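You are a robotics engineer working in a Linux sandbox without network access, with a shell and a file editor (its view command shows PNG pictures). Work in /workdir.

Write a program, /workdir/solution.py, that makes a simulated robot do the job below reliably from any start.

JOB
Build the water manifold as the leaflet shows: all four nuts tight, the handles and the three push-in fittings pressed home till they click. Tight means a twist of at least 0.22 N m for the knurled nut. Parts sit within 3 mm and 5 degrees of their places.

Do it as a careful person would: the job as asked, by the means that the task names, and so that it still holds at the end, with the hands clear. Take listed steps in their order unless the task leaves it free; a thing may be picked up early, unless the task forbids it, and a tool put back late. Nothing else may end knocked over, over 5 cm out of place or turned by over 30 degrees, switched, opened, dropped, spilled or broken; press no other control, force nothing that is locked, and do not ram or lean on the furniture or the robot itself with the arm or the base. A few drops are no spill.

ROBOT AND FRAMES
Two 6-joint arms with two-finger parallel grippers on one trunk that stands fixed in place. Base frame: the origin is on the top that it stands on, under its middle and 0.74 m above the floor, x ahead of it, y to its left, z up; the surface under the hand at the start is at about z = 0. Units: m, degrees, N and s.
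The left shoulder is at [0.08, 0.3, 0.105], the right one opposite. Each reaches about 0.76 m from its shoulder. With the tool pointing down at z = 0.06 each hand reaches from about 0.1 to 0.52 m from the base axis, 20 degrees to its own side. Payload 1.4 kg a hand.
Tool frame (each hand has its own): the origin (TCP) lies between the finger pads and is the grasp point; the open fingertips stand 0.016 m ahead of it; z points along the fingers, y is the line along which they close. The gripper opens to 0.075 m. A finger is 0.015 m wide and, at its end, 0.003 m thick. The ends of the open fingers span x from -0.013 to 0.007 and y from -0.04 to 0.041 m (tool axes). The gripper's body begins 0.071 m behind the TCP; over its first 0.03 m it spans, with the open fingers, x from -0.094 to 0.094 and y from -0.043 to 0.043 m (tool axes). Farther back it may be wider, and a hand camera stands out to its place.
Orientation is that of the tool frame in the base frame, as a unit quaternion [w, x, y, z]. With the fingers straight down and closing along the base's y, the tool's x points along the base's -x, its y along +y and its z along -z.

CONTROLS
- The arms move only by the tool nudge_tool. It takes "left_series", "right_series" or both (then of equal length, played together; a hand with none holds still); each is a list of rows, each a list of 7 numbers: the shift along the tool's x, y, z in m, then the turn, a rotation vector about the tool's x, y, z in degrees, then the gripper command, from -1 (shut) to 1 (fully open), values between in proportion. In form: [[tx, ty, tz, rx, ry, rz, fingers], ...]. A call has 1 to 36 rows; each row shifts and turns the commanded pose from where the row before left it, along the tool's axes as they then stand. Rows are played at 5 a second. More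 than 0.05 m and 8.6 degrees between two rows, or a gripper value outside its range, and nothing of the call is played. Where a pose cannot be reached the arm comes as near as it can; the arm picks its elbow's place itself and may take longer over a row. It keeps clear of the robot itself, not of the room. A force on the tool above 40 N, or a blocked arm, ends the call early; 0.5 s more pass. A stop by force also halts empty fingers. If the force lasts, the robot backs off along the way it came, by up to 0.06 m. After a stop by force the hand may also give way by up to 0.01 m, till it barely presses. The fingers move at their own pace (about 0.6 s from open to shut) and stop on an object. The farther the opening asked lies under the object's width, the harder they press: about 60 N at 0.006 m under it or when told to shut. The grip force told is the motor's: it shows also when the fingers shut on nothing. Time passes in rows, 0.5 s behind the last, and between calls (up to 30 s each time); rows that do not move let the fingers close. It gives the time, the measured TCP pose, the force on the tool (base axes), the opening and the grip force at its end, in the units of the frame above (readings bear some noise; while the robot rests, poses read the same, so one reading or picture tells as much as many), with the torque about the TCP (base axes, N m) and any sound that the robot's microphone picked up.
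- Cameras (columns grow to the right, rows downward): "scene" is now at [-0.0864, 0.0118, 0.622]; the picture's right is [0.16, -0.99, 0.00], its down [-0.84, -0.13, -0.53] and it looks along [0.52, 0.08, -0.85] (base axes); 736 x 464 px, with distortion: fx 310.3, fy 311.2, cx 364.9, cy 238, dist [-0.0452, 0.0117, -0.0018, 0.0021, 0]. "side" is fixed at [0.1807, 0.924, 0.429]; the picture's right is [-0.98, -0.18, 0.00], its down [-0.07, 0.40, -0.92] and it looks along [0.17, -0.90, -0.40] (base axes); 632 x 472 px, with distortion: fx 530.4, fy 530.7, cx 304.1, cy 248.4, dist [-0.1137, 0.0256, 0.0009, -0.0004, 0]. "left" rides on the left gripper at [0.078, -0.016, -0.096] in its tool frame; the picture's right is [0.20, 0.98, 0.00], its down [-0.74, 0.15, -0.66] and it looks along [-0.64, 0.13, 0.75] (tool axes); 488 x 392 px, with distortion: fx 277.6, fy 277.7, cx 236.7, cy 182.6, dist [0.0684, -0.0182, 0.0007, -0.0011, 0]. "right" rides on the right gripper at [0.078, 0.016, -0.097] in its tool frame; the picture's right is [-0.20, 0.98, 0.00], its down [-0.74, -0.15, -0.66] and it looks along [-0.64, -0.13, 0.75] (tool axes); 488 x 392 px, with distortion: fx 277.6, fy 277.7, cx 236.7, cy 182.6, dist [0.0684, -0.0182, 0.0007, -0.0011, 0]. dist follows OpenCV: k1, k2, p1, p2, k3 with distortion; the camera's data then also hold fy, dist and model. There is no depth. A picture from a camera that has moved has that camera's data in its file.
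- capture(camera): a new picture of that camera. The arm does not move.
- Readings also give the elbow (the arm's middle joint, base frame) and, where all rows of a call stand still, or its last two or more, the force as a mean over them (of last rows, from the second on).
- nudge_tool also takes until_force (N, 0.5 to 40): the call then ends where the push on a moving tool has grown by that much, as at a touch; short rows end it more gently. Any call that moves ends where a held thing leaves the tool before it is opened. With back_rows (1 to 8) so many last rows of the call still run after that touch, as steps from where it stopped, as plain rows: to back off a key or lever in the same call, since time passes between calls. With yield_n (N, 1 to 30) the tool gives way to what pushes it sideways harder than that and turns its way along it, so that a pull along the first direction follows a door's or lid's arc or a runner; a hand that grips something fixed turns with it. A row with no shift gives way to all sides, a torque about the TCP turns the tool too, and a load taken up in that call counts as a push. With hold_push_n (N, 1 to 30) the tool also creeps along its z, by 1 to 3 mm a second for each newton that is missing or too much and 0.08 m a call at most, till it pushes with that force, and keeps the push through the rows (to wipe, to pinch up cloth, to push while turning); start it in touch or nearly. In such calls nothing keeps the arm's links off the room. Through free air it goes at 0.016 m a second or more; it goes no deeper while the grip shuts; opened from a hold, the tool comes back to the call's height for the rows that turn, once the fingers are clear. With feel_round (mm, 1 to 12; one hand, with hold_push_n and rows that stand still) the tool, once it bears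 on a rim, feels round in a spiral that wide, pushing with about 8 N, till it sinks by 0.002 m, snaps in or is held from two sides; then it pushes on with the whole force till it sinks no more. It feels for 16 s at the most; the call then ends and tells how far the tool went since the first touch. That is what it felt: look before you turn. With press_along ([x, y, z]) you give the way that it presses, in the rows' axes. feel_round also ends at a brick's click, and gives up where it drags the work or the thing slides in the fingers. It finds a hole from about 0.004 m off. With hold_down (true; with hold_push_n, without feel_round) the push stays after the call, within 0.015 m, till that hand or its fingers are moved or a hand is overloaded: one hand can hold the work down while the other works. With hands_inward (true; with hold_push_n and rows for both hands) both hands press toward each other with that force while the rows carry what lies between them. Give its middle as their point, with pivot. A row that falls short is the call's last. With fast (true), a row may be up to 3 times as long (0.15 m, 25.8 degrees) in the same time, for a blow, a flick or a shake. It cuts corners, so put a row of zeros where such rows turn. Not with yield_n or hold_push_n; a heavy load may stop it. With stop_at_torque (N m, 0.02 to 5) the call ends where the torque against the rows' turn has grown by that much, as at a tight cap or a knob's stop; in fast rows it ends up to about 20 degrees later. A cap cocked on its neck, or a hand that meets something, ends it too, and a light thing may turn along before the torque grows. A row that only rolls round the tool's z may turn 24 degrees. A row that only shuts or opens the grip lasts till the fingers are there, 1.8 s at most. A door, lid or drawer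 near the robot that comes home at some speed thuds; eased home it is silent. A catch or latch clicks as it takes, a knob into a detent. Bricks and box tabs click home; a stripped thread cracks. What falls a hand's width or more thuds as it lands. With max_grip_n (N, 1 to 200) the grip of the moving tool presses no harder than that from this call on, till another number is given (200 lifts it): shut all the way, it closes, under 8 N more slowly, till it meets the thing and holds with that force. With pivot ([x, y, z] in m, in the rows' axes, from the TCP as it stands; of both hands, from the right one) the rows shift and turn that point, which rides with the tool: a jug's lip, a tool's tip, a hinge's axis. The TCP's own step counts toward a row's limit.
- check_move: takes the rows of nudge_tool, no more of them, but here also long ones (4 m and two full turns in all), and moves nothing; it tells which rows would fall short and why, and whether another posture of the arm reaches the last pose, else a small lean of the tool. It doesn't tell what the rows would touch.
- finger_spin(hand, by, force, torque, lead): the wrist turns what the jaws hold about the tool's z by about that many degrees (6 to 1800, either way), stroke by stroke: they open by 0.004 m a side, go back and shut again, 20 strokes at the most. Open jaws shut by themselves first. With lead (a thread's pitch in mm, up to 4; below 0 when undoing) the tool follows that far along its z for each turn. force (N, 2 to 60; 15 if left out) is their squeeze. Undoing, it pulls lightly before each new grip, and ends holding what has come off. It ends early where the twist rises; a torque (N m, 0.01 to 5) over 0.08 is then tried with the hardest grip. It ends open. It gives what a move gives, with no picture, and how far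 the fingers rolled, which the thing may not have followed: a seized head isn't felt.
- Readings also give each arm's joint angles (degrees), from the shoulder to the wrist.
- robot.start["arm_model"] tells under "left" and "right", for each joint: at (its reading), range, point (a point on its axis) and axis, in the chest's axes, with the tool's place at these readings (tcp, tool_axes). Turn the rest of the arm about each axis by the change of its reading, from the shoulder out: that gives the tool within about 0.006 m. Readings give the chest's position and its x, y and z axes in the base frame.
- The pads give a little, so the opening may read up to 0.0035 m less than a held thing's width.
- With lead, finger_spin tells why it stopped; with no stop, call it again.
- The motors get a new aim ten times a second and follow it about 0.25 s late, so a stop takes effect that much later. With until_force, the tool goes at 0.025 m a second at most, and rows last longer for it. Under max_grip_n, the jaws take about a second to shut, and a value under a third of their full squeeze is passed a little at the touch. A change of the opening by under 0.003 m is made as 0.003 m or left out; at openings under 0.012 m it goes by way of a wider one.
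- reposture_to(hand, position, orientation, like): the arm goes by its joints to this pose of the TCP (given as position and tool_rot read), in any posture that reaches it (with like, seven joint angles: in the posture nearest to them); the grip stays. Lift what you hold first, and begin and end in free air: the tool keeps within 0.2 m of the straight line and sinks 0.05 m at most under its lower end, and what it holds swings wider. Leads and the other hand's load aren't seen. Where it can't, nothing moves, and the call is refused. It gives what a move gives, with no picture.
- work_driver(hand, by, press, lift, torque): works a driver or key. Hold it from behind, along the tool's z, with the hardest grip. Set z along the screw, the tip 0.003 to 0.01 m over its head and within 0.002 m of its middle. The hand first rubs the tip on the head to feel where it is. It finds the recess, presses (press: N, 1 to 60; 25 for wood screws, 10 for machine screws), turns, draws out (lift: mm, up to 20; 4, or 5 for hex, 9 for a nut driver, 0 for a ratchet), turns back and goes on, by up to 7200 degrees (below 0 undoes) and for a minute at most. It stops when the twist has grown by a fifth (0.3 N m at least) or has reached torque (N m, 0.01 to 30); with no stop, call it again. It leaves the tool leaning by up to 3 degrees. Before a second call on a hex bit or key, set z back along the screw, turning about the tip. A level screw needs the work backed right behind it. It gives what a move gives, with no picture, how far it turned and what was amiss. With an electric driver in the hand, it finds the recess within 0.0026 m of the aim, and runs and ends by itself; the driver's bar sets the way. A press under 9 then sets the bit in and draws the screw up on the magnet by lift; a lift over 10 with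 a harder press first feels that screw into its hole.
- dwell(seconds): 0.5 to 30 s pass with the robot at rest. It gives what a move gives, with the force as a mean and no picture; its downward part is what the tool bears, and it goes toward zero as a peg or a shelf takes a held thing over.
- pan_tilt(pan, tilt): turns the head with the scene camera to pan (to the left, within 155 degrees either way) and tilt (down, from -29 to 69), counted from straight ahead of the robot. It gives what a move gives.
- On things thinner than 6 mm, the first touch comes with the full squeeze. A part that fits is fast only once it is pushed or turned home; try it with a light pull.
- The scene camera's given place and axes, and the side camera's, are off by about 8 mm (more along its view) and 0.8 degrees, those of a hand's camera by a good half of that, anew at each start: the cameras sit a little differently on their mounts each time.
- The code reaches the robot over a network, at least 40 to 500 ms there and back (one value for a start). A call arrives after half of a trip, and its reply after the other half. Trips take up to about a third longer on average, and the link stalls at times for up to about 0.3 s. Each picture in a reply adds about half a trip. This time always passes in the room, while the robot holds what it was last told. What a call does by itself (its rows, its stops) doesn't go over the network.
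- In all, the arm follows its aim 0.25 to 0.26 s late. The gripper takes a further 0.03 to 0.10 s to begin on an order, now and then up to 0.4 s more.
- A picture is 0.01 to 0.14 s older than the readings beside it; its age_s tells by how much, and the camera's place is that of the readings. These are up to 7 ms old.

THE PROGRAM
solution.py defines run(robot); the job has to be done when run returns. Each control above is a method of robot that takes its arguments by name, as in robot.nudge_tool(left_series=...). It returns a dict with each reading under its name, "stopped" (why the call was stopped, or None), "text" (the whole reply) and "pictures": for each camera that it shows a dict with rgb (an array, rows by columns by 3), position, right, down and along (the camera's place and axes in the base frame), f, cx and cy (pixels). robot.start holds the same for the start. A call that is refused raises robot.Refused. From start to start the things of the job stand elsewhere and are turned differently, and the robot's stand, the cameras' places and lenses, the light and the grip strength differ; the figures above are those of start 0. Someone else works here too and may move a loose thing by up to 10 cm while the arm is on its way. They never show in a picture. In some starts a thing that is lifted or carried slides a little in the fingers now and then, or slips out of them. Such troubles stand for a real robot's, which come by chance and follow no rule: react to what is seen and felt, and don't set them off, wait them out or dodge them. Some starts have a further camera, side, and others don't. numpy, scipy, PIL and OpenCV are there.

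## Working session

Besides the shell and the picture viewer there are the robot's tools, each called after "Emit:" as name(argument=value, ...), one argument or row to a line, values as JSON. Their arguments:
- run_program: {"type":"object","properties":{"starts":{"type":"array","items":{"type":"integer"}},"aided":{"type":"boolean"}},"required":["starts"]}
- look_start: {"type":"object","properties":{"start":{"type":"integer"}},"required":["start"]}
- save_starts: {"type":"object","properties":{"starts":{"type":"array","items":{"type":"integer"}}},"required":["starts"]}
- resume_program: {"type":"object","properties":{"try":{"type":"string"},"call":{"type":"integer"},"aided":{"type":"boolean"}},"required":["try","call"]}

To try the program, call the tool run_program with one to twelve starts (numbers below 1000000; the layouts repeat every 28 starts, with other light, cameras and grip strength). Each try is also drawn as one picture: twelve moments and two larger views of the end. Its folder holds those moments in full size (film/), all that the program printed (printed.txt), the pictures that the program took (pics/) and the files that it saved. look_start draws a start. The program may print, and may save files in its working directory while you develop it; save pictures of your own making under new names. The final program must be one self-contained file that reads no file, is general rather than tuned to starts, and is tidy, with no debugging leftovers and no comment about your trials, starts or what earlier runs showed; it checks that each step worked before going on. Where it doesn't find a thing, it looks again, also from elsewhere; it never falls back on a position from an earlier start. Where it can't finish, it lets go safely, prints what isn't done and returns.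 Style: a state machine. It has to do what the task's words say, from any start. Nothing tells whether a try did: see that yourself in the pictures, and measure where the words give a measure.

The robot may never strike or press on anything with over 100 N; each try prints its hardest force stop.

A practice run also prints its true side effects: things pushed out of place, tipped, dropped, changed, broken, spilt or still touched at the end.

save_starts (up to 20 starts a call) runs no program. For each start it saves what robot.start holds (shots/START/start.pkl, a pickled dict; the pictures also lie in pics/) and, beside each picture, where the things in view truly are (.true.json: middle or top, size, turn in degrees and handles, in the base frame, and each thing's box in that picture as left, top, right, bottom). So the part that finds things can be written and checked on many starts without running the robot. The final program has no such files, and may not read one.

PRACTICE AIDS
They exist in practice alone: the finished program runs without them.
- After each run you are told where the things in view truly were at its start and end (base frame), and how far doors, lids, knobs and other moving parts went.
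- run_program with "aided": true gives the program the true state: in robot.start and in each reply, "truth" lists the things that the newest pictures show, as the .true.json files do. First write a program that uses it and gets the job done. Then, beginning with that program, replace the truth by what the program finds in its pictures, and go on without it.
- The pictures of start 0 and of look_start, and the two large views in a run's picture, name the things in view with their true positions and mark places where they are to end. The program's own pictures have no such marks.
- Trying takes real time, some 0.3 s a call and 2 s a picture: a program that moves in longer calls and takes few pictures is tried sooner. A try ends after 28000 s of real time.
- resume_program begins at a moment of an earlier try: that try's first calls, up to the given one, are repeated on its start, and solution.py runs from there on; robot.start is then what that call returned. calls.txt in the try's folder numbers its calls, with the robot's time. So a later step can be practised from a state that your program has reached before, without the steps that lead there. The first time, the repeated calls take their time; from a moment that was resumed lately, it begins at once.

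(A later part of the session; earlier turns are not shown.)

```bash
cd /workdir && cat src/80_job.py
```

```text
# ---------------------------------------------------------------------------- the job

class Job:
    """The state machine. Each state does one step, checks it, and returns the next state."""
    PATIENCE = 7                    # troubles over one slot before the job is given up
    TIGHT = 0.22                    # N m
    PRESSES = (14, 22, 30, 36)      # N, tried in turn until a part clicks

    def __init__(self, robot):
        self.robot = robot
        self.cell = Cell(robot)
        self.planner = Planner(self.cell)
        self.arm = self.cell.arms[0]
        self.slot = self.cell.slots[0]
        self.errand = Errand()
        self.yaw = 0.0              # heading of the hand where it now works
        self.stroke = None          # swivels where the strokes on a nut begin and end
        self.running_twist = 0.0    # what the twist reads while a nut runs freely
        self.calibrated = []

    def run(self):
        state = self.survey
        while state:
            say('STATE', state.__name__, self.arm.name, self.slot, 't', max(arm.reply['t'] for arm in self.cell.arms))  #D
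            try:
                state = state()
            except (Trouble, self.robot.Refused) as trouble:
                print("%s, %s: %s" % (self.slot, state.__name__, trouble))
                say('TROUBLE', trouble)  #D
                self.slot.troubles += 1
                state = self.recover
            if state and self.slot.troubles > self.PATIENCE:
                state = self.give_up

    # -- getting to know the place

    def survey(self):
        """Looks the bench over from the head, with the arms out of the way."""
        cell = self.cell
        for arm in cell.arms:
            cell.park(arm)
        located = False
        for pan, tilt in ((-3, 58), (-35, 52), (35, 56), (0, 40), (0, 69)):
            picture, camera = cell.overlook(pan, tilt)
            if cell.locate_board(picture, camera):
                view = Overview(picture, (-150, -650), (820, 650), 3.0)
                cell.review(picture, camera, cell.loose(), cell.FAR_SLACK)
                cell.discover(view, camera, cell.FAR_SLACK)
                cell.bench, located = cell.bench if located else view, True
                if cell.missing(self.slot.kind) <= 0:
                    break
        if not located:
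            raise Trouble("the manifold is not in sight")
        return self.calibrate

    def calibrate(self):
        """Learns each arm's errors from its camera's pictures of its own fingers and of the board."""
        cell = self.cell
        for arm in cell.arms:
            if arm in self.calibrated:
                continue
            self.arm, good = arm, 0
            views = ((280, 0, 0, 75), (250, -20, 25, 50), (240, 20, -30, 30), (230, 0, 0, 60), (260, -30, 0, 40))
            for distance, swivel, roll, jaws in views:
                tool = self.planner.viewpoint(arm, carry(cell.board(), [0, 0, 50]), distance, swivel * arm.side, roll)
                if tool is not None and good < 3:
                    arm.jaws = jaws
                    cell.go(arm, tool)
                    picture = arm.capture()
                    if cell.sight_fingers(arm, picture).accepted:
                        good += cell.sight_board(cell.hide_hand(arm, picture), arm.camera).accepted
            say(arm.name, *[cell.belief[arm.name, k] for k in ('offsets', 'sag', 'stand', 'mount')], cell.belief['board'])  #D
            if good < 2:
                raise Trouble("the %s hand's camera does not show its fingers and the board" % arm.name)
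            self.calibrated.append(arm)
        return self.choose

    def comb(self):
        """Seeks a missing part with the hands' cameras, from the likeliest place outward."""
        cell, kind = self.cell, self.slot.kind
        missing = cell.missing(kind)
        fellows = [cell.belief[part][:2] for part in cell.parts if part.kind is kind] or [cell.board()[:2, 3]]
        hint = np.r_[cell.last_seen.get(kind, fellows[-1]), 0]
        grid = hint + list(itertools.product(range(-560, 561, 140), range(-980, 981, 140), [0]))
        local = carry(inverse(cell.board()), grid)
        grid = grid[(local[:, 0] > -260) & (local[:, 0] < 380) & (np.abs(local[:, 1]) < 580)]
        spots = [(hint, [swivel]) for swivel in (0, 70, -70)]
        spots += [(point, (0, 50, -50)) for point in sorted(grid, key=lambda point: norm(point - hint))[1:]]
        for point, swivels in spots:
            arms = sorted(cell.arms, key=lambda arm: abs(norm(point - foot_of(arm.side)) - 380) - 80 * (arm is self.arm))
            for arm, swivel in itertools.product(arms, swivels):
                tool = self.planner.viewpoint(arm, point, 270, swivel)
                if tool is not None:
                    self.arm, arm.jaws = arm, WIDEST
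                    cell.go(arm, tool)
                    picture = cell.look(arm)
                    cell.sight_board(picture, arm.camera)
                    cell.discover_near(arm, picture, point, kind)
                    break
            if cell.missing(kind) < missing:
                return self.choose
        self.slot.troubles += 2
        raise Trouble("a %s is nowhere in sight" % kind.name)

    def choose(self):
        if self.arm.load:
            return self.carry
        waiting = [slot for slot in self.cell.slots if not slot.done]
        if not waiting:
            return self.finish
        waiting = [slot for slot in waiting if slot.kind is waiting[0].kind]
        self.slot = max(waiting, key=lambda slot: slot.part is not None)
        if not any(slot.troubles for slot in waiting):
            for arm in self.cell.arms:
                arm.shyness = 0.0
        if self.slot.part:
            return self.revisit
        if not self.cell.loose(self.slot.kind):
            return self.comb
        self.errand = self.planner.errand(waiting)
        self.arm, self.slot = self.errand.arm, self.errand.slot
        self.slot.troubles += 0.25
        say('errand', self.errand.cost, self.arm.name, self.errand.pitch, self.cell.place(self.errand.part), self.slot, self.errand.stopover)  #D
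        return self.approach

    # -- taking a part

    def grasp_pose(self, share):
        """The tool round the errand's part, or a share of the way up to where it is clear of it."""
        part = self.errand.part
        tool = self.cell.frame(part) @ pose(axes=rz(self.yaw)) @ inverse(part.kind.hold(self.errand.pitch))
        return part.kind.over(tool, share)

    def part_shows(self):
        """Checks the errand's part in the hand's picture, and seeks it nearby if it is not there."""
        cell, arm, part = self.cell, self.arm, self.errand.part
        picture, place = cell.look(arm), cell.place(part)
        if cell.sight_part(picture, arm.camera, part).accepted:
            return True
        cell.forget(part)
        cell.mirages.append((part.kind, place))
        cell.discover_near(arm, picture, place, part.kind)
        return False

    def approach(self):
        cell, arm, part = self.cell, self.arm, self.errand.part
        _, self.yaw = self.planner.on_bench(arm, part, part.kind.hold(self.errand.pitch), cell.frame(part))
        arm.jaws = part.kind.width + 16
        cell.go(arm, self.grasp_pose(1))
        if self.part_shows():
            return self.grasp
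        return self.survey if cell.missing(part.kind) > 0 else self.choose

    def grasp(self):
        cell, arm, part = self.cell, self.arm, self.errand.part
        arm.settle(self.grasp_pose(1), 0.7)
        arm.glide(self.grasp_pose(0.2), 6)
        if not self.part_shows():
            raise Trouble("the part is gone from under the hand")
        for vigour in (0.3, 0.4, 0.5):
            arm.settle(self.grasp_pose(0), vigour)
            error = unscrew(inverse(arm.tool()) @ self.grasp_pose(0))
            say('  grasp err', error)  #D
            if (np.abs(error[:3]) < [1.2, 2.0, 2.0]).all():
                break
        hold = inverse(arm.tool()) @ cell.frame(part) @ pose(axes=rz(self.yaw))
        hold[1, 3] = 0
        arm.set_jaws(0, max_grip_n=200)
        arm.take(part, hold)
        st(arm, 'gripped')  #D
        arm.check_load()
        arm.glide(part.kind.over(arm.tool(), 1), 5)
        arm.check_load()
        return self.carry

    # -- putting it in its place

    def carry(self):
        cell, arm = self.cell, self.arm
        if self.errand.stopover is not None:
            return self.set_down
        _, self.yaw = self.planner.on_board(arm, self.slot, arm.hold())
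        if self.yaw is None:
            return self.set_down
        cell.go(arm, self.slot_pose(self.slot.kind.entry + 14))
        arm.check_load()
        return self.align

    def slot_pose(self, height):
        """The tool when its load stands upright over the slot, with its lower end at this height."""
        return pose(self.cell.above(self.slot, height), rz(self.yaw)) @ inverse(self.arm.hold())

    def align(self):
        arm, entry = self.arm, self.slot.kind.entry
        for attempt in range(7):
            height = entry + (5 if attempt else 10)
            arm.settle(self.slot_pose(height), 0.6 if attempt else 1.0)
            arm.check_load()
            self.cell.look_at_board(arm)
            error = (arm.tool() @ arm.hold())[:2, 3] - self.cell.above(self.slot, 0)[:2]
            say('  align', error, 'hold', unscrew(arm.hold() @ inverse(self.slot.kind.hold(self.errand.pitch)))); tru(self.cell, arm)  #D
            if attempt and norm(error) < 0.5 + 0.1 * attempt:
                return self.insert
        raise Trouble("the hand does not come to rest over the place")

    def insert(self):
        """Lowers the part into its guide and on to its seat, with a shake where it sticks."""
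        arm, kind = self.arm, self.slot.kind
        for height in (kind.entry - 8, kind.home - 3):
            arm.glide(self.slot_pose(height), 2)
            st(arm, 'down %.0f' % height)  #D
            for vigour in (0.5, 1.0):
                if arm.load_height() > max(height, kind.home) + 3.5:
                    arm.settle(self.slot_pose(height), vigour, free=False)
                    st(arm, 'shaken')  #D
            if arm.load_height() > max(height, kind.home) + 4.5:
                arm.stir(self.slot_pose(height - 3), 4.0)
                arm.settle(self.slot_pose(height), 0.5, free=False)
                st(arm, 'stirred')  #D
            arm.check_load()
            if arm.load_height() > max(height, kind.home) + 4.5:
                raise Trouble("the part does not go down")
        return self.press if kind.clicks else self.release

    def press(self):
        arm, joints = self.arm, self.arm.joints
        for force in self.PRESSES:
            arm.bear(joints, force)
            st(arm, 'pressed %d' % force); tru(self.cell, arm)  #D
            if "snap" in arm.sounds:
                break
        arm.bear(joints, 0)
        st(arm, 'eased')  #D
        if "snap" not in arm.sounds:
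            raise Trouble("the part does not click")
        return self.release

    def leave_in_slot(self):
        arm, slot = self.arm, self.slot
        slot.part, slot.clicked, arm.load = arm.load, "snap" in arm.sounds, None
        slot.part.home, slot.part.fallen = pose([slot.x, slot.y, slot.kind.home]), False

    def release(self):
        arm, slot = self.arm, self.slot
        arm.relax()
        self.leave_in_slot()
        arm.set_jaws(slot.kind.width + 12)
        arm.withdraw(slot.kind.clearance)
        arm.set_jaws(WIDEST)
        return self.inspect

    def revisit(self):
        """Takes a hand back to where it can see the slot."""
        point = self.cell.above(self.slot, self.slot.kind.home + 20)
        for arm in sorted(self.cell.arms, key=lambda arm: norm(foot_of(arm.side) - point)):
            for distance in (190, 220, 250):
                tool = self.planner.viewpoint(arm, point, distance)
                if tool is not None:
                    self.arm, arm.jaws = arm, WIDEST
                    self.cell.go(arm, tool)
                    return self.inspect
        raise Trouble("no hand can get a view of the place")

    def inspect(self):
        cell, slot, part = self.cell, self.slot, self.slot.part
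        offset = cell.sight_fitted(cell.look_at_board(self.arm), part)
        tru(cell, at=cell.place(slot.part))  #D
        if offset is None:
            slot.part = None
            cell.forget(part)
            return self.comb
        if offset[2] > 4.5 or (slot.kind.clicks and not slot.clicked):
            slot.part = None
            cell.put(part, shifted(cell.frame(part), offset[:3]), 1)
            raise Trouble("the part is not home")
        if slot.kind is NUT:
            return self.reach_nut
        slot.done = True
        return self.choose

    def set_down(self):
        """Leaves the load on a free place of the bench."""
        cell, arm, part = self.cell, self.arm, self.arm.load
        cell.sight_load(arm, arm.capture())
        frame = self.planner.leaving_pose(arm, arm.tool()[:3, 3] if self.errand.stopover is None else self.errand.stopover)
        cell.go(arm, part.kind.over(frame @ inverse(arm.hold()), 1))
        arm.check_load()
        cell.sight_load(arm, arm.capture())
        tool = frame @ inverse(arm.hold())
        arm.settle(shifted(tool, 12 * UP), 0.7)
        arm.glide(shifted(tool, -7 * UP), 2)
        arm.check_load()
        st(arm, 'set down'); tru(cell, arm)  #D
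        arm.relax()
        cell.put(part, pose(np.r_[(arm.tool() @ arm.hold())[:2, 3], frame[2, 3]], frame[:3, :3]), 5)
        arm.load = None
        arm.set_jaws(part.kind.width + 16)
        arm.glide(part.kind.over(tool, 1), 5)
        self.part_shows()
        return self.choose

    # -- screwing a nut tight

    def nut_pose(self, swivel, rise=0.0):
        return self.planner.round_nut(self.arm, self.slot, self.errand.pitch, swivel, rise)

    def swivel_to(self, swivel, rise=0.0, **options):
        """Turns the hand about the nut's axis."""
        arm = self.arm
        now = turn_vector(arm.aim[:3, :3] @ arm.aim_for(self.nut_pose(0))[:3, :3].T)[2]
        swivels = np.linspace(now, swivel, int(abs(swivel - now) / 7.5) + 2)
        aims = [arm.aim_for(self.nut_pose(one, rise)) for one in swivels[1:]]
        return arm.follow(arm.line_to(aims[0], 6.0) + aims[1:], **options)

    def reach_nut(self):
        cell = self.cell
        arm, pitch, *self.stroke = self.planner.strokes(self.slot)
        say('strokes', arm.name, pitch, *self.stroke)  #D
        self.arm, self.errand = arm, Errand(0, arm, pitch, self.slot.part, self.slot)
        arm.jaws = WIDEST
        cell.go(arm, arm.tool(arm.raised(arm.posture(self.nut_pose(0)), 40)))
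        cell.look_at_board(arm)
        arm.jaws = NUT.width + 18
        arm.settle(arm.tool(arm.raised(arm.posture(self.nut_pose(0)), 32)), 0.6)
        arm.glide(self.nut_pose(0), 5)
        cell.look_at_board(arm)
        return self.screw_down

    def screw_down(self):
        """Turns the nut stroke by stroke until it is seen to be down and the twist rises.
        The grip is so light that the fingers slip long before the thread could suffer."""
        arm, part, (begin, end) = self.arm, self.slot.part, self.stroke
        idle = 0
        while idle < 900:
            self.swivel_to(begin)
            arm.set_jaws(0, max_grip_n=22)
            stopped = self.swivel_to(end, -3, expect_stop=True, stop_at_torque=0.3)["stopped"]
            st(arm, 'stroke'); tru(self.cell, arm, only='nut')  #D
            self.running_twist = self.running_twist if stopped else arm.twist()
            arm.set_jaws(NUT.width + 18)
            idle += begin - end
            if stopped or idle >= 650:
                self.swivel_to(0)
                offset = self.cell.sight_fitted(self.cell.look_at_board(arm), part)
                if offset is None:
                    raise Trouble("the nut does not show")
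                part.home[2, 3] += offset[2]
                if stopped and part.home[2, 3] < NUT_TIGHT_Z + 2.5:
                    return self.tighten
                idle = 0 if offset[2] < -1.2 else idle
        return self.restart_thread

    def restart_thread(self):
        """A nut that does not go down is turned back until its thread can take anew."""
        begin, end = self.stroke
        for _ in range(2):
            self.swivel_to(end)
            self.arm.set_jaws(0, max_grip_n=45)
            self.swivel_to(begin, -3)
            self.arm.set_jaws(NUT.width + 18)
        self.swivel_to(0)
        raise Trouble("the nut does not go down")

    def tighten(self):
        """Turns on in small steps with a firmer grip until the twist is measured to be well past tight."""
        arm, (begin, end) = self.arm, self.stroke
        swivels = np.arange(min(begin, 30), end, -2.5)[:28]
        self.swivel_to(swivels[0])
        arm.settle(self.nut_pose(swivels[0]), 0.4)
        arm.set_jaws(0, max_grip_n=38)
        proofs = 0
        for swivel in swivels[1:]:
            arm.follow([arm.aim_for(self.nut_pose(swivel))] * 3)
            st(arm, 'more %.0f' % swivel); tru(self.cell, arm, only='nut')  #D
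            proofs += arm.twist() > 1.5 * self.TIGHT + np.clip(self.running_twist, 0.1, 0.25)
            if proofs == 2:
                self.slot.done = True
                break
        arm.relax()
        arm.set_jaws(NUT.width + 18)
        self.swivel_to(0)
        arm.withdraw(45)
        if not self.slot.done:
            raise Trouble("the nut does not take the twist")
        return self.choose

    # -- troubles, and the end

    def recover(self):
        """Gets the hand into free air, and goes to find out anew how things stand."""
        cell, arm, state = self.cell, self.arm, self.survey
        arm.relax()
        arm.follow([arm.aim] * 5, expect_stop=True)
        if arm.load and not arm.holds():
            frame = arm.tool() @ arm.hold()
            if norm((frame[:3, 3] - cell.above(self.slot, 0))[:2]) < 15:
                self.leave_in_slot()
                state = self.revisit
            else:
                cell.put(arm.load, frame, 0)
                cell.forget(arm.load)
                arm.load, state = None, self.comb
        if not arm.load:
            arm.set_jaws(max(arm.jaws, arm.opening + 12))
        arm.withdraw(45)
        return state

    def give_up(self):
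        for step in (self.recover, self.set_down, self.finish):
            try:
                if step != self.set_down or self.arm.load:
                    step()
            except (Trouble, self.robot.Refused) as trouble:
                print("while letting go: %s" % trouble)
        print("Not done: " + ", ".join(str(slot) for slot in self.cell.slots if not slot.done))

    def finish(self):
        for arm in self.cell.arms:
            self.cell.park(arm)


def run(robot):
    Job(robot).run()
```

```bash
cd /workdir && cat src/75_plan.py src/60_arm.py
```

```text
# ---------------------------------------------------------------------------- planning

@dataclass
class Errand:
    """Which arm takes which part to a slot, or to a stopover from where it can get there."""
    cost: float = np.inf
    arm: Arm = None
    pitch: float = None
    part: Part = None
    slot: Slot = None
    stopover: np.ndarray = None


class Planner:
    PITCHES = (10, 15, 20, 25, 30)
    STEEP_PITCHES = (35, 40, 43, 46, 48)
    RIGHTING_PITCHES = (56, -44, 50, 62, -39, -50)      # holds of a fallen part with which it can be stood up,
    CROSSWISE_PITCHES = (85, 73, 97, -62, -75, -88, -100)   # and those with which it can only be laid elsewhere
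    DETOUR_COST = 14.0
    MARGINS = np.array([3, 3, 6, 2, 3, 3])      # kept from the joints' limits

    def __init__(self, cell):
        self.cell = cell

    @staticmethod
    def swivels(arm, place):
        """The headings that a hand can take at a place, each with its cost."""
        return [(1.5 * abs(swivel / 90) ** 1.5, arm.heading(place) + swivel)
                for swivel in sorted(range(-108, 109, 12), key=abs)]

    def stance(self, arm, yaws, poses_for, opening, obstacles, least=2):
        """What it costs at best to take the tool through the poses for one of the yaws, and that yaw."""
        best = (np.inf, None)
        for cost, yaw in yaws:
            if cost >= best[0]:
                break
            room = np.inf
            for tool in poses_for(yaw):
                joints = arm.solve(tool, self.MARGINS, 1) if room > least else None
                room = 0 if joints is None else min(room, arm.room(joints, obstacles, opening))
            if room > least:
                best = min(best, (cost + 60 / room ** 1.5, yaw), key=lambda one: one[0])
        return best

    def on_bench(self, arm, part, hold, frame):
        """The stance for a part at this pose; the yaw is about its own axis."""
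        yaws = self.swivels(arm, frame[:3, 3]) if frame[2, 2] > 0.75 else [(0, 180 * (hold[0, 2] > 0))]
        return self.stance(arm, yaws, lambda yaw: part.kind.way_in(frame @ pose(axes=rz(yaw)), hold),
                           part.kind.width + 16, self.cell.obstacles([part]))

    def on_board(self, arm, slot, hold):
        cell, kind = self.cell, slot.kind
        places = [cell.above(slot, height) for height in (kind.entry + 14, kind.home + 3, kind.home + 14)]
        return self.stance(arm, self.swivels(arm, places[0]),
                           lambda yaw: [pose(place, rz(yaw)) @ inverse(hold) for place in places],
                           kind.width + 10, cell.obstacles(cell.stack(slot)))

    def free_places(self, part):
        """Places near the board where the head saw bare bench and nothing stands now."""
        cell = self.cell
        bare = cv2.blur(cell.bench.layer("wood", 0), (int(80 / cell.bench.cell),) * 2)[::12, ::12] > 0.85
        places = np.c_[cell.bench.grid[::12, ::12][bare], np.zeros(bare.sum())]
        places = places[(norm(places - cell.board()[:3, 3], axis=1) < 330) & (places[:, 0] > 60)]
        solids = cell.obstacles([part]) + cell.arms[0].base + cell.arms[0].neighbours
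        return places[gaps(places + 10 * UP, solids) > 50]

    def errand(self, slots):
        """The next errand for open slots of one kind: the cheapest of the best pairing of parts and slots."""
        cell, kind = self.cell, slots[0].kind
        parts = cell.loose(kind)
        for part in parts:
            if part.fallen:
                return self.righting(part, slots[0])
        grips = [(arm, pitch) for arm in cell.arms for pitch in self.PITCHES + self.STEEP_PITCHES * bool(kind.rest)]
        putting = np.array([[self.on_board(arm, slot, kind.hold(pitch))[0] + ((pitch - 10) / 10) ** 2
                             for slot in slots] for arm, pitch in grips])

        def costs_from(part, place):
            taking = [self.on_bench(arm, part, kind.hold(pitch), pose(place))[0] if np.isfinite(costs).any() else np.inf
                      for (arm, pitch), costs in zip(grips, putting)]
            return putting + np.array(taking)[:, None]

        costs = np.array([costs_from(part, cell.place(part)) for part in parts])
        table = np.minimum(costs.min(1), self.DETOUR_COST)
        say('  table', table.tolist() and table)  #D
        row, column = min(zip(*linear_sum_assignment(table)), key=lambda pair: table[pair])
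        grip = costs[row, :, column].argmin()
        errands = [Errand(costs[row, grip, column], *grips[grip], parts[row], slots[column])]
        if errands[0].cost >= self.DETOUR_COST and not kind.rest:
            errands += [self.ferry(parts[row], slots[column], lambda place: costs_from(parts[row], place)[:, column])]
        best = min(errands, key=lambda errand: errand.cost)
        if not np.isfinite(best.cost):
            raise Trouble("no arm can bring a %s to its place" % kind.name)
        return best

    def ferry(self, part, slot, costs_from):
        """The errand that sets a part down where it is better to take from."""
        cell, start = self.cell, self.cell.place(part)
        ways = [(self.on_bench(arm, part, part.kind.hold(pitch), pose(start))[0] + abs(pitch) / 4, arm, pitch)
                for arm in cell.arms for pitch in (-20, -10, 0, 5) + self.PITCHES + self.STEEP_PITCHES]
        nearest = min(cell.arms, key=lambda arm: norm(foot_of(arm.side) - cell.above(slot, 0)))
        places = sorted(self.free_places(part), key=lambda place: abs(norm(place - foot_of(nearest.side)) - 350)
                        + 0.25 * norm(place - start))
        for cost, arm, pitch in sorted(ways, key=lambda way: way[0])[:4]:
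            for place in places if np.isfinite(cost) else ():
                if self.resting_pose(arm, part, part.kind.hold(pitch), place) is not None and costs_from(place).min() < 5:
                    return Errand(cost + 3, arm, pitch, part, slot, place)
        return Errand()

    def righting(self, part, slot):
        """The errand that picks up a fallen part. One that cannot stand on its own goes straight to its slot."""
        kind, frame, errands = part.kind, self.cell.frame(part), []
        for arm, pitch in itertools.product(self.cell.arms, self.RIGHTING_PITCHES + self.CROSSWISE_PITCHES):
            cost = self.on_bench(arm, part, kind.hold(pitch), frame)[0]
            if np.isfinite(cost) and kind.rest:
                cost += min(self.on_board(arm, slot, kind.hold(pitch))[0], self.DETOUR_COST)
            cost += self.RIGHTING_PITCHES.index(pitch) / 4 if pitch in self.RIGHTING_PITCHES else 6
            errands.append(Errand(cost, arm, pitch, part, slot, None if kind.rest else frame[:3, 3]))
        best = min(errands, key=lambda errand: errand.cost)
        if not np.isfinite(best.cost):
            raise Trouble("no hand can get at the fallen %s" % kind.name)
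        return best

    def resting_pose(self, arm, part, hold, place, upright=True):
        """A pose in which the arm can leave a part at the place, or None. Upright, it may tilt so little that
        it falls on its foot; otherwise it lies so that it can be stood up next."""
        kind, obstacles, way = part.kind, self.cell.obstacles([part]), -np.sign(hold[0, 2])
        holds = [hold] + [kind.hold(self.RIGHTING_PITCHES[int(way < 0)])] * (not upright)
        for tilt in bearing([kind.height / 2, kind.radius]) * np.array([0, 0.2, 0.4]) if upright else [kind.lean]:
            def frame(yaw):
                return kind.resting(place, rz(yaw) @ ry(way * tilt))

            def poses_for(yaw):
                return [tool for one in holds for tool in kind.way_in(frame(yaw), one)]

            _, yaw = self.stance(arm, self.swivels(arm, place), poses_for, kind.width + 16, obstacles, 13)
            if yaw is not None:
                return frame(yaw)
        return None

    def leaving_pose(self, arm, near):
        """The nearest resting pose for the arm's load."""
        places = sorted(self.free_places(arm.load), key=lambda place: norm(place - near))
        for upright, place in itertools.product([True] * (not arm.load.kind.rest) + [False], places[:6] + places[6::5]):
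            frame = self.resting_pose(arm, arm.load, arm.hold(), place, upright)
            if frame is not None:
                return frame
        raise Trouble("there is no free place in reach")

    def round_nut(self, arm, slot, pitch, swivel, rise=0.0):
        place = self.cell.above(slot, NUT_TIGHT_Z + 2 + rise)
        return pose(place, rz(arm.heading(place) + swivel)) @ inverse(NUT.hold(pitch))

    def strokes(self, slot):
        """The arm and the pitch that give the longest strokes on a nut, and the swivels where these begin and end."""
        options = []
        for arm, pitch in itertools.product(self.cell.arms, range(0, 25, 4)):
            obstacles = self.cell.obstacles(self.cell.stack(slot))

            def free(swivel):
                joints = arm.solve(self.round_nut(arm, slot, pitch, swivel), self.MARGINS, 1)
                return joints is not None and arm.room(joints, obstacles, NUT.width + 18) > 4

            begin, end = (list(itertools.takewhile(free, range(0, way * 111, way * 10))) for way in (1, -1))
            if len(begin) + len(end) > 7:
                options.append((arm, pitch, begin[-1], end[-1]))
        if not options:
            raise Trouble("no arm has room to turn the nut")
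        return max(options, key=lambda option: option[2] - option[3] - 3 * option[1])

    def viewpoint(self, arm, point, distance, swivel=0.0, roll=0.0):
        """A free pose from which the hand's camera has the point in clear view, or None."""
        obstacles = self.cell.obstacles() + [block([-900, -900, 0], [900, 900, 60])]
        for pitch in range(10, 46, 5):
            axes = facing(arm.heading(point) + swivel, pitch, roll)
            tool = pose(point - axes @ (np.array([78, 0, -96]) + distance * ry(-28)[:, 2]), axes)
            joints = arm.solve(tool, 3.0, 1)
            if joints is not None and arm.room(joints, obstacles, WIDEST) > 28:
                return tool
        return None


# ---------------------------------------------------------------------------- moving an arm

class Trouble(Exception):
    """A step did not go as planned."""


class Arm:
    """One arm. Its readings are off, so poses are true ones, found through the belief."""
    PLAY = np.array([0.8, 0.8, 0.6, 0.17, 0.17, 0.2])
    SHAKE = np.array([0.75, 1.05, -1.05, 1.5, 1.5, 1.5])
    STIFFNESS = np.array([80, 80, 80, 10, 10, 10])      # N m for each radian

    def __init__(self, robot, belief, name):
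        self.robot, self.belief, self.name, self.side = robot, belief, name, SIDES[name]
        belief.put((name, "offsets"), [0.8, 0.8, 0.7, 1.8, 2.2, 2.6])
        belief.put((name, "sag"), [0, 0.03, 0.05, 0.15, 0.8, 0], [0, 0.04, 0.05, 0.4, 1.2, 0])
        belief.put((name, "stand"), [1.5, 1.5, 1.0, 0.3, 0.6, 0.1])
        belief.put((name, "mount"), [4, 4, 4, 0.35, 0.35, 0.35])
        belief.put((name, "play"), self.PLAY)
        self.base = placed(BASE, pose(foot_of(self.side) * [1, 1, 0]))
        self.neighbours = MAST + placed(BASE + [rod(58, 80, 420)], pose(foot_of(-self.side) * [1, 1, 0]))
        self.shyness = 0.0          # a wider berth from the robot itself, after the controller has asked for one
        self.reply = robot.start
        self.aim = self.reading()
        self.joints = joints_for(self.side, self.aim)
        self.jaws = WIDEST
        self.nominal_mount = None
        self.load, self.nominal_hold = None, None
        self.sounds = ""            # what was heard since the load was taken

    # -- what is known

    def reading(self):
        w, x, y, z = self.reply[self.name + "_tool_rot"]
        return pose(1000 * np.array(self.reply[self.name + "_position"]), Rotation.from_quat([x, y, z, w]).as_matrix())

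    @property
    def opening(self):
        return 1000 * self.reply[self.name + "_opening"]

    def twist(self):
        """The torque about the vertical that stands against a clockwise turn, in N m."""
        return self.reply[self.name + "_torque"][2]

    def tool(self, joints=None):
        """Where the tool truly is when the joints read so."""
        joints, belief = self.joints if joints is None else joints, self.belief
        sag = belief[self.name, "sag"] * weight_torques(self.side, chain(self.side, joints))
        foot = pose(foot_of(self.side))
        stand = nudged(foot, belief[self.name, "stand"]) @ inverse(foot)
        tool = chain(self.side, joints + belief[self.name, "offsets"] + sag)[-1]
        return nudged(stand @ tool, belief[self.name, "play"])

    def mount(self):
        return nudged(self.nominal_mount, self.belief[self.name, "mount"])

    def camera(self):
        return self.tool() @ self.mount()

    def hold(self):
        """The pose of the load in the tool's frame."""
        return screw(self.belief[self.name, "hold"]) @ self.nominal_hold

    def take(self, part, hold, spread=(1, 1, 0.8, 1.5, 1.5, 0.1)):
        self.load, self.nominal_hold, self.sounds = part, hold, ""
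        self.belief.put((self.name, "hold"), spread)

    def holds(self):
        return -4.5 < self.opening - self.load.kind.width < 2.5

    def check_load(self):
        if not self.holds():
            raise Trouble("the fingers, %.0f mm apart, do not hold the %s" % (self.opening, self.load.kind.name))

    def load_height(self):
        return (self.tool() @ self.hold())[2, 3]

    def hand_balls(self, opening):
        return (HAND_BALLS + opening * HAND_SPREAD) * [1, self.side, 1, 1]

    def own_room(self, joints, opening):
        """How far the hand stays from the robot itself, while the other arm is parked."""
        frames = chain(self.side, joints)
        hand = carry_balls(frames[-1], self.hand_balls(opening))
        return min(ball_gap(np.r_[hand, limb_balls(frames)], self.neighbours), ball_gap(hand, self.base),
                   line_gap(hand, frames[1][:3, 3], frames[2][:3, 3]) - 48,
                   line_gap(hand, *carry(frames[1], [[0, -31, 0], [0, 31, 0]])) - 26) - self.shyness

    def room(self, joints, obstacles, opening, load=None):
        """How far the arm, the hand and a part held in it stay from the obstacles, the bench and the robot."""
        tool = self.tool(joints)
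        hand = carry_balls(tool, self.hand_balls(opening))
        balls = np.r_[hand, limb_balls(chain(self.side, joints))]
        if load:
            balls = np.r_[balls, carry_balls(tool @ self.hold(), load.kind.balls())]
        behind_tips = hand[HAND_BALLS[:, 2] < -30]
        return min(ball_gap(balls, obstacles), self.own_room(joints, opening),
                   (behind_tips[:, 2] - behind_tips[:, 3]).min() - 6)

    def solve(self, target, margin=1.5, rounds=3):
        """The readings at which the tool is truly at the target, or None out of reach."""
        joints = joints_for(self.side, target)
        for _ in range(rounds):
            joints = joints_for(self.side, target @ inverse(self.tool(joints)) @ chain(self.side, joints)[-1])
        return joints if within_limits(joints, margin) else None

    def posture(self, target):
        joints = self.solve(target, 0.3)
        if joints is None:
            raise Trouble("a pose is out of reach")
        return joints

    def raised(self, joints, lift, pull=0.0):
        """A posture so much higher and nearer, with the fingers pitched up as far as that needs, or None."""
        outward = rz(self.side * joints[0])
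        for pitch in range(0, 41, 4):
            change = np.r_[outward @ [-pull, 0, lift], -pitch * outward[:, 1]]
            found = joints_for(self.side, nudged(chain(self.side, joints)[-1], change))
            if within_limits(found, 1.0):
                return found
        return None

    def heading(self, place):
        return bearing(place[:2] - foot_of(self.side)[:2])

    # -- orders

    def note(self, reply):
        """Takes in the readings of a reply. The aim is known to lie within the joints' friction of them."""
        self.reply, before = reply, self.joints
        self.sounds += "".join(line for line in reply["text"].splitlines() if line.startswith("heard"))
        self.joints = joints_for(self.side, self.reading())
        self.belief.fade((self.name, "play"), self.PLAY, 0.93 * np.exp(-np.abs(self.joints - before).max() / 60))
        if "measured one" in (reply["stopped"] or "") or "out of reach" in reply["text"]:
            self.aim = self.reading()

    def follow(self, aims, expect_stop=False, **options):
        """Plays aims that are given as the readings would be."""
        for first in range(0, len(aims), 36):
            stretch = [self.aim, *aims[first:first + 36]]
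            steps = [unscrew(inverse(before) @ after) for before, after in itertools.pairwise(stretch)]
            jaws = np.clip(2 * self.jaws / WIDEST - 1, -1, 1)
            rows = [np.r_[step[:3] / 1000, step[3:], jaws].tolist() for step in steps]
            reply = self.robot.nudge_tool(**{self.name + "_series": rows}, **options)
            self.aim = stretch[-1]
            self.note(reply)
            if "would meet" in self.reply["text"]:
                self.shyness += np.clip(self.own_room(self.joints, self.opening) + 3, 3, 12)
            if "out of reach" in self.reply["text"]:
                raise Trouble("the %s arm fell short of its aim" % self.name)
            if self.reply["stopped"]:
                if expect_stop:
                    break
                raise Trouble(self.reply["stopped"])
        return self.reply

    def anchor(self, friction=0.6):
        """In free air the aim lies within the joints' friction of the readings: this keeps it from drifting."""
        if norm(difference(self.reading(), self.aim)[:3]) > 5 + 8 * friction: say('  lag', friction, difference(self.reading(), self.aim))  #D
        if norm(difference(self.reading(), self.aim)[:3]) > 11 + 15 * friction:
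            raise Trouble("something holds the %s hand up" % self.name)
        aimed = joints_for(self.side, self.aim)
        self.aim = chain(self.side, np.clip(aimed, self.joints - friction, self.joints + friction))[-1]

    def swing(self, route):
        """Goes through postures, straight in the joints, with a gentle start and end."""
        aims, start = [], joints_for(self.side, self.aim)
        for end in route:
            way = np.abs(end - start)
            count = int(2 + max(way[:3].sum() / 3.0, way[3:].sum() / 4.0, (way[0] + way[4:].sum() + abs(sum((end - start)[1:4]))) / 5.0))
            for share in (1 - np.cos(np.linspace(0, np.pi, count + 1)[1:])) / 2:
                aims.append(chain(self.side, start + share * (end - start))[-1])
            start = end
        self.follow(aims)
        self.anchor()

    def aim_for(self, target):
        return self.aim_at(self.posture(target))

    def aim_at(self, joints):
        return chain(self.side, np.clip(joints, LOW + 0.3, HIGH - 0.3))[-1]

    def line_to(self, aim, step):
        way = difference(aim, self.aim)
        count = int(1 + max(norm(way[:3]) / step, norm(way[3:]) / 5))
        line = [nudged(self.aim, way * (row + 1) / count) for row in range(count)]
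        return [self.aim_at(joints_for(self.side, aim)) for aim in line]

    def glide(self, target, step=12.0, **options):
        """Goes to a true pose in a straight line."""
        return self.follow(self.line_to(self.aim_for(target), step), **options)

    def settle(self, target, vigour=1.0, free=True):
        """Goes to a true pose with a fading shake, which frees the joints from their friction."""
        aim = self.aim_for(target)
        joints = joints_for(self.side, aim)
        shakes = [self.aim_at(joints + self.SHAKE * vigour * (1 - row / 8) * (-1) ** row) for row in range(8)]
        self.follow(self.line_to(aim, 12.0) + shakes + [aim] * 2)
        if free:
            self.anchor(0.05)

    def stir(self, target, width):
        """Circles round a true pose, so that a load that stands on a rim finds its way in."""
        aim = self.aim_for(target)
        circles = [shifted(aim, rz(40 * row)[:, 0] * width * np.sin(np.pi * row / 32) ** 0.5) for row in range(32)]
        self.follow(self.line_to(aim, 6.0) + circles + [aim])

    def bear(self, joints, force):
        """Bears down with a force (N) on what holds the arm at these joints. Each joint is aimed beyond its
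        place by its share of the load, which keeps the tool from tilting."""
        height = chain(self.side, joints)[-1][2, 3]
        levers = np.degrees([chain(self.side, joints + 0.01 * unit)[-1][2, 3] - height for unit in np.eye(6)]) / 10
        self.follow(self.line_to(self.aim_at(joints - np.degrees(force * levers / self.STIFFNESS)), 4.0))

    def relax(self):
        """Brings the aim to where the tool is, so that it presses on nothing."""
        for _ in range(3):
            if norm(difference(self.reading(), self.aim)) > 3:
                self.follow(self.line_to(self.aim_at(self.joints), 6.0), expect_stop=True)

    def withdraw(self, height):
        joints = self.raised(self.joints, height + 4)
        if joints is not None:
            self.follow(self.line_to(self.aim_at(joints), 5.0))

    def set_jaws(self, opening, **options):
        self.jaws = opening
        return self.follow([self.aim] * 3, **options)

    def capture(self):
        picture = Picture(self.robot.capture(camera=self.name)["pictures"][self.name])
        if self.nominal_mount is None:
            self.nominal_mount = inverse(self.reading()) @ picture.given
        return picture
```

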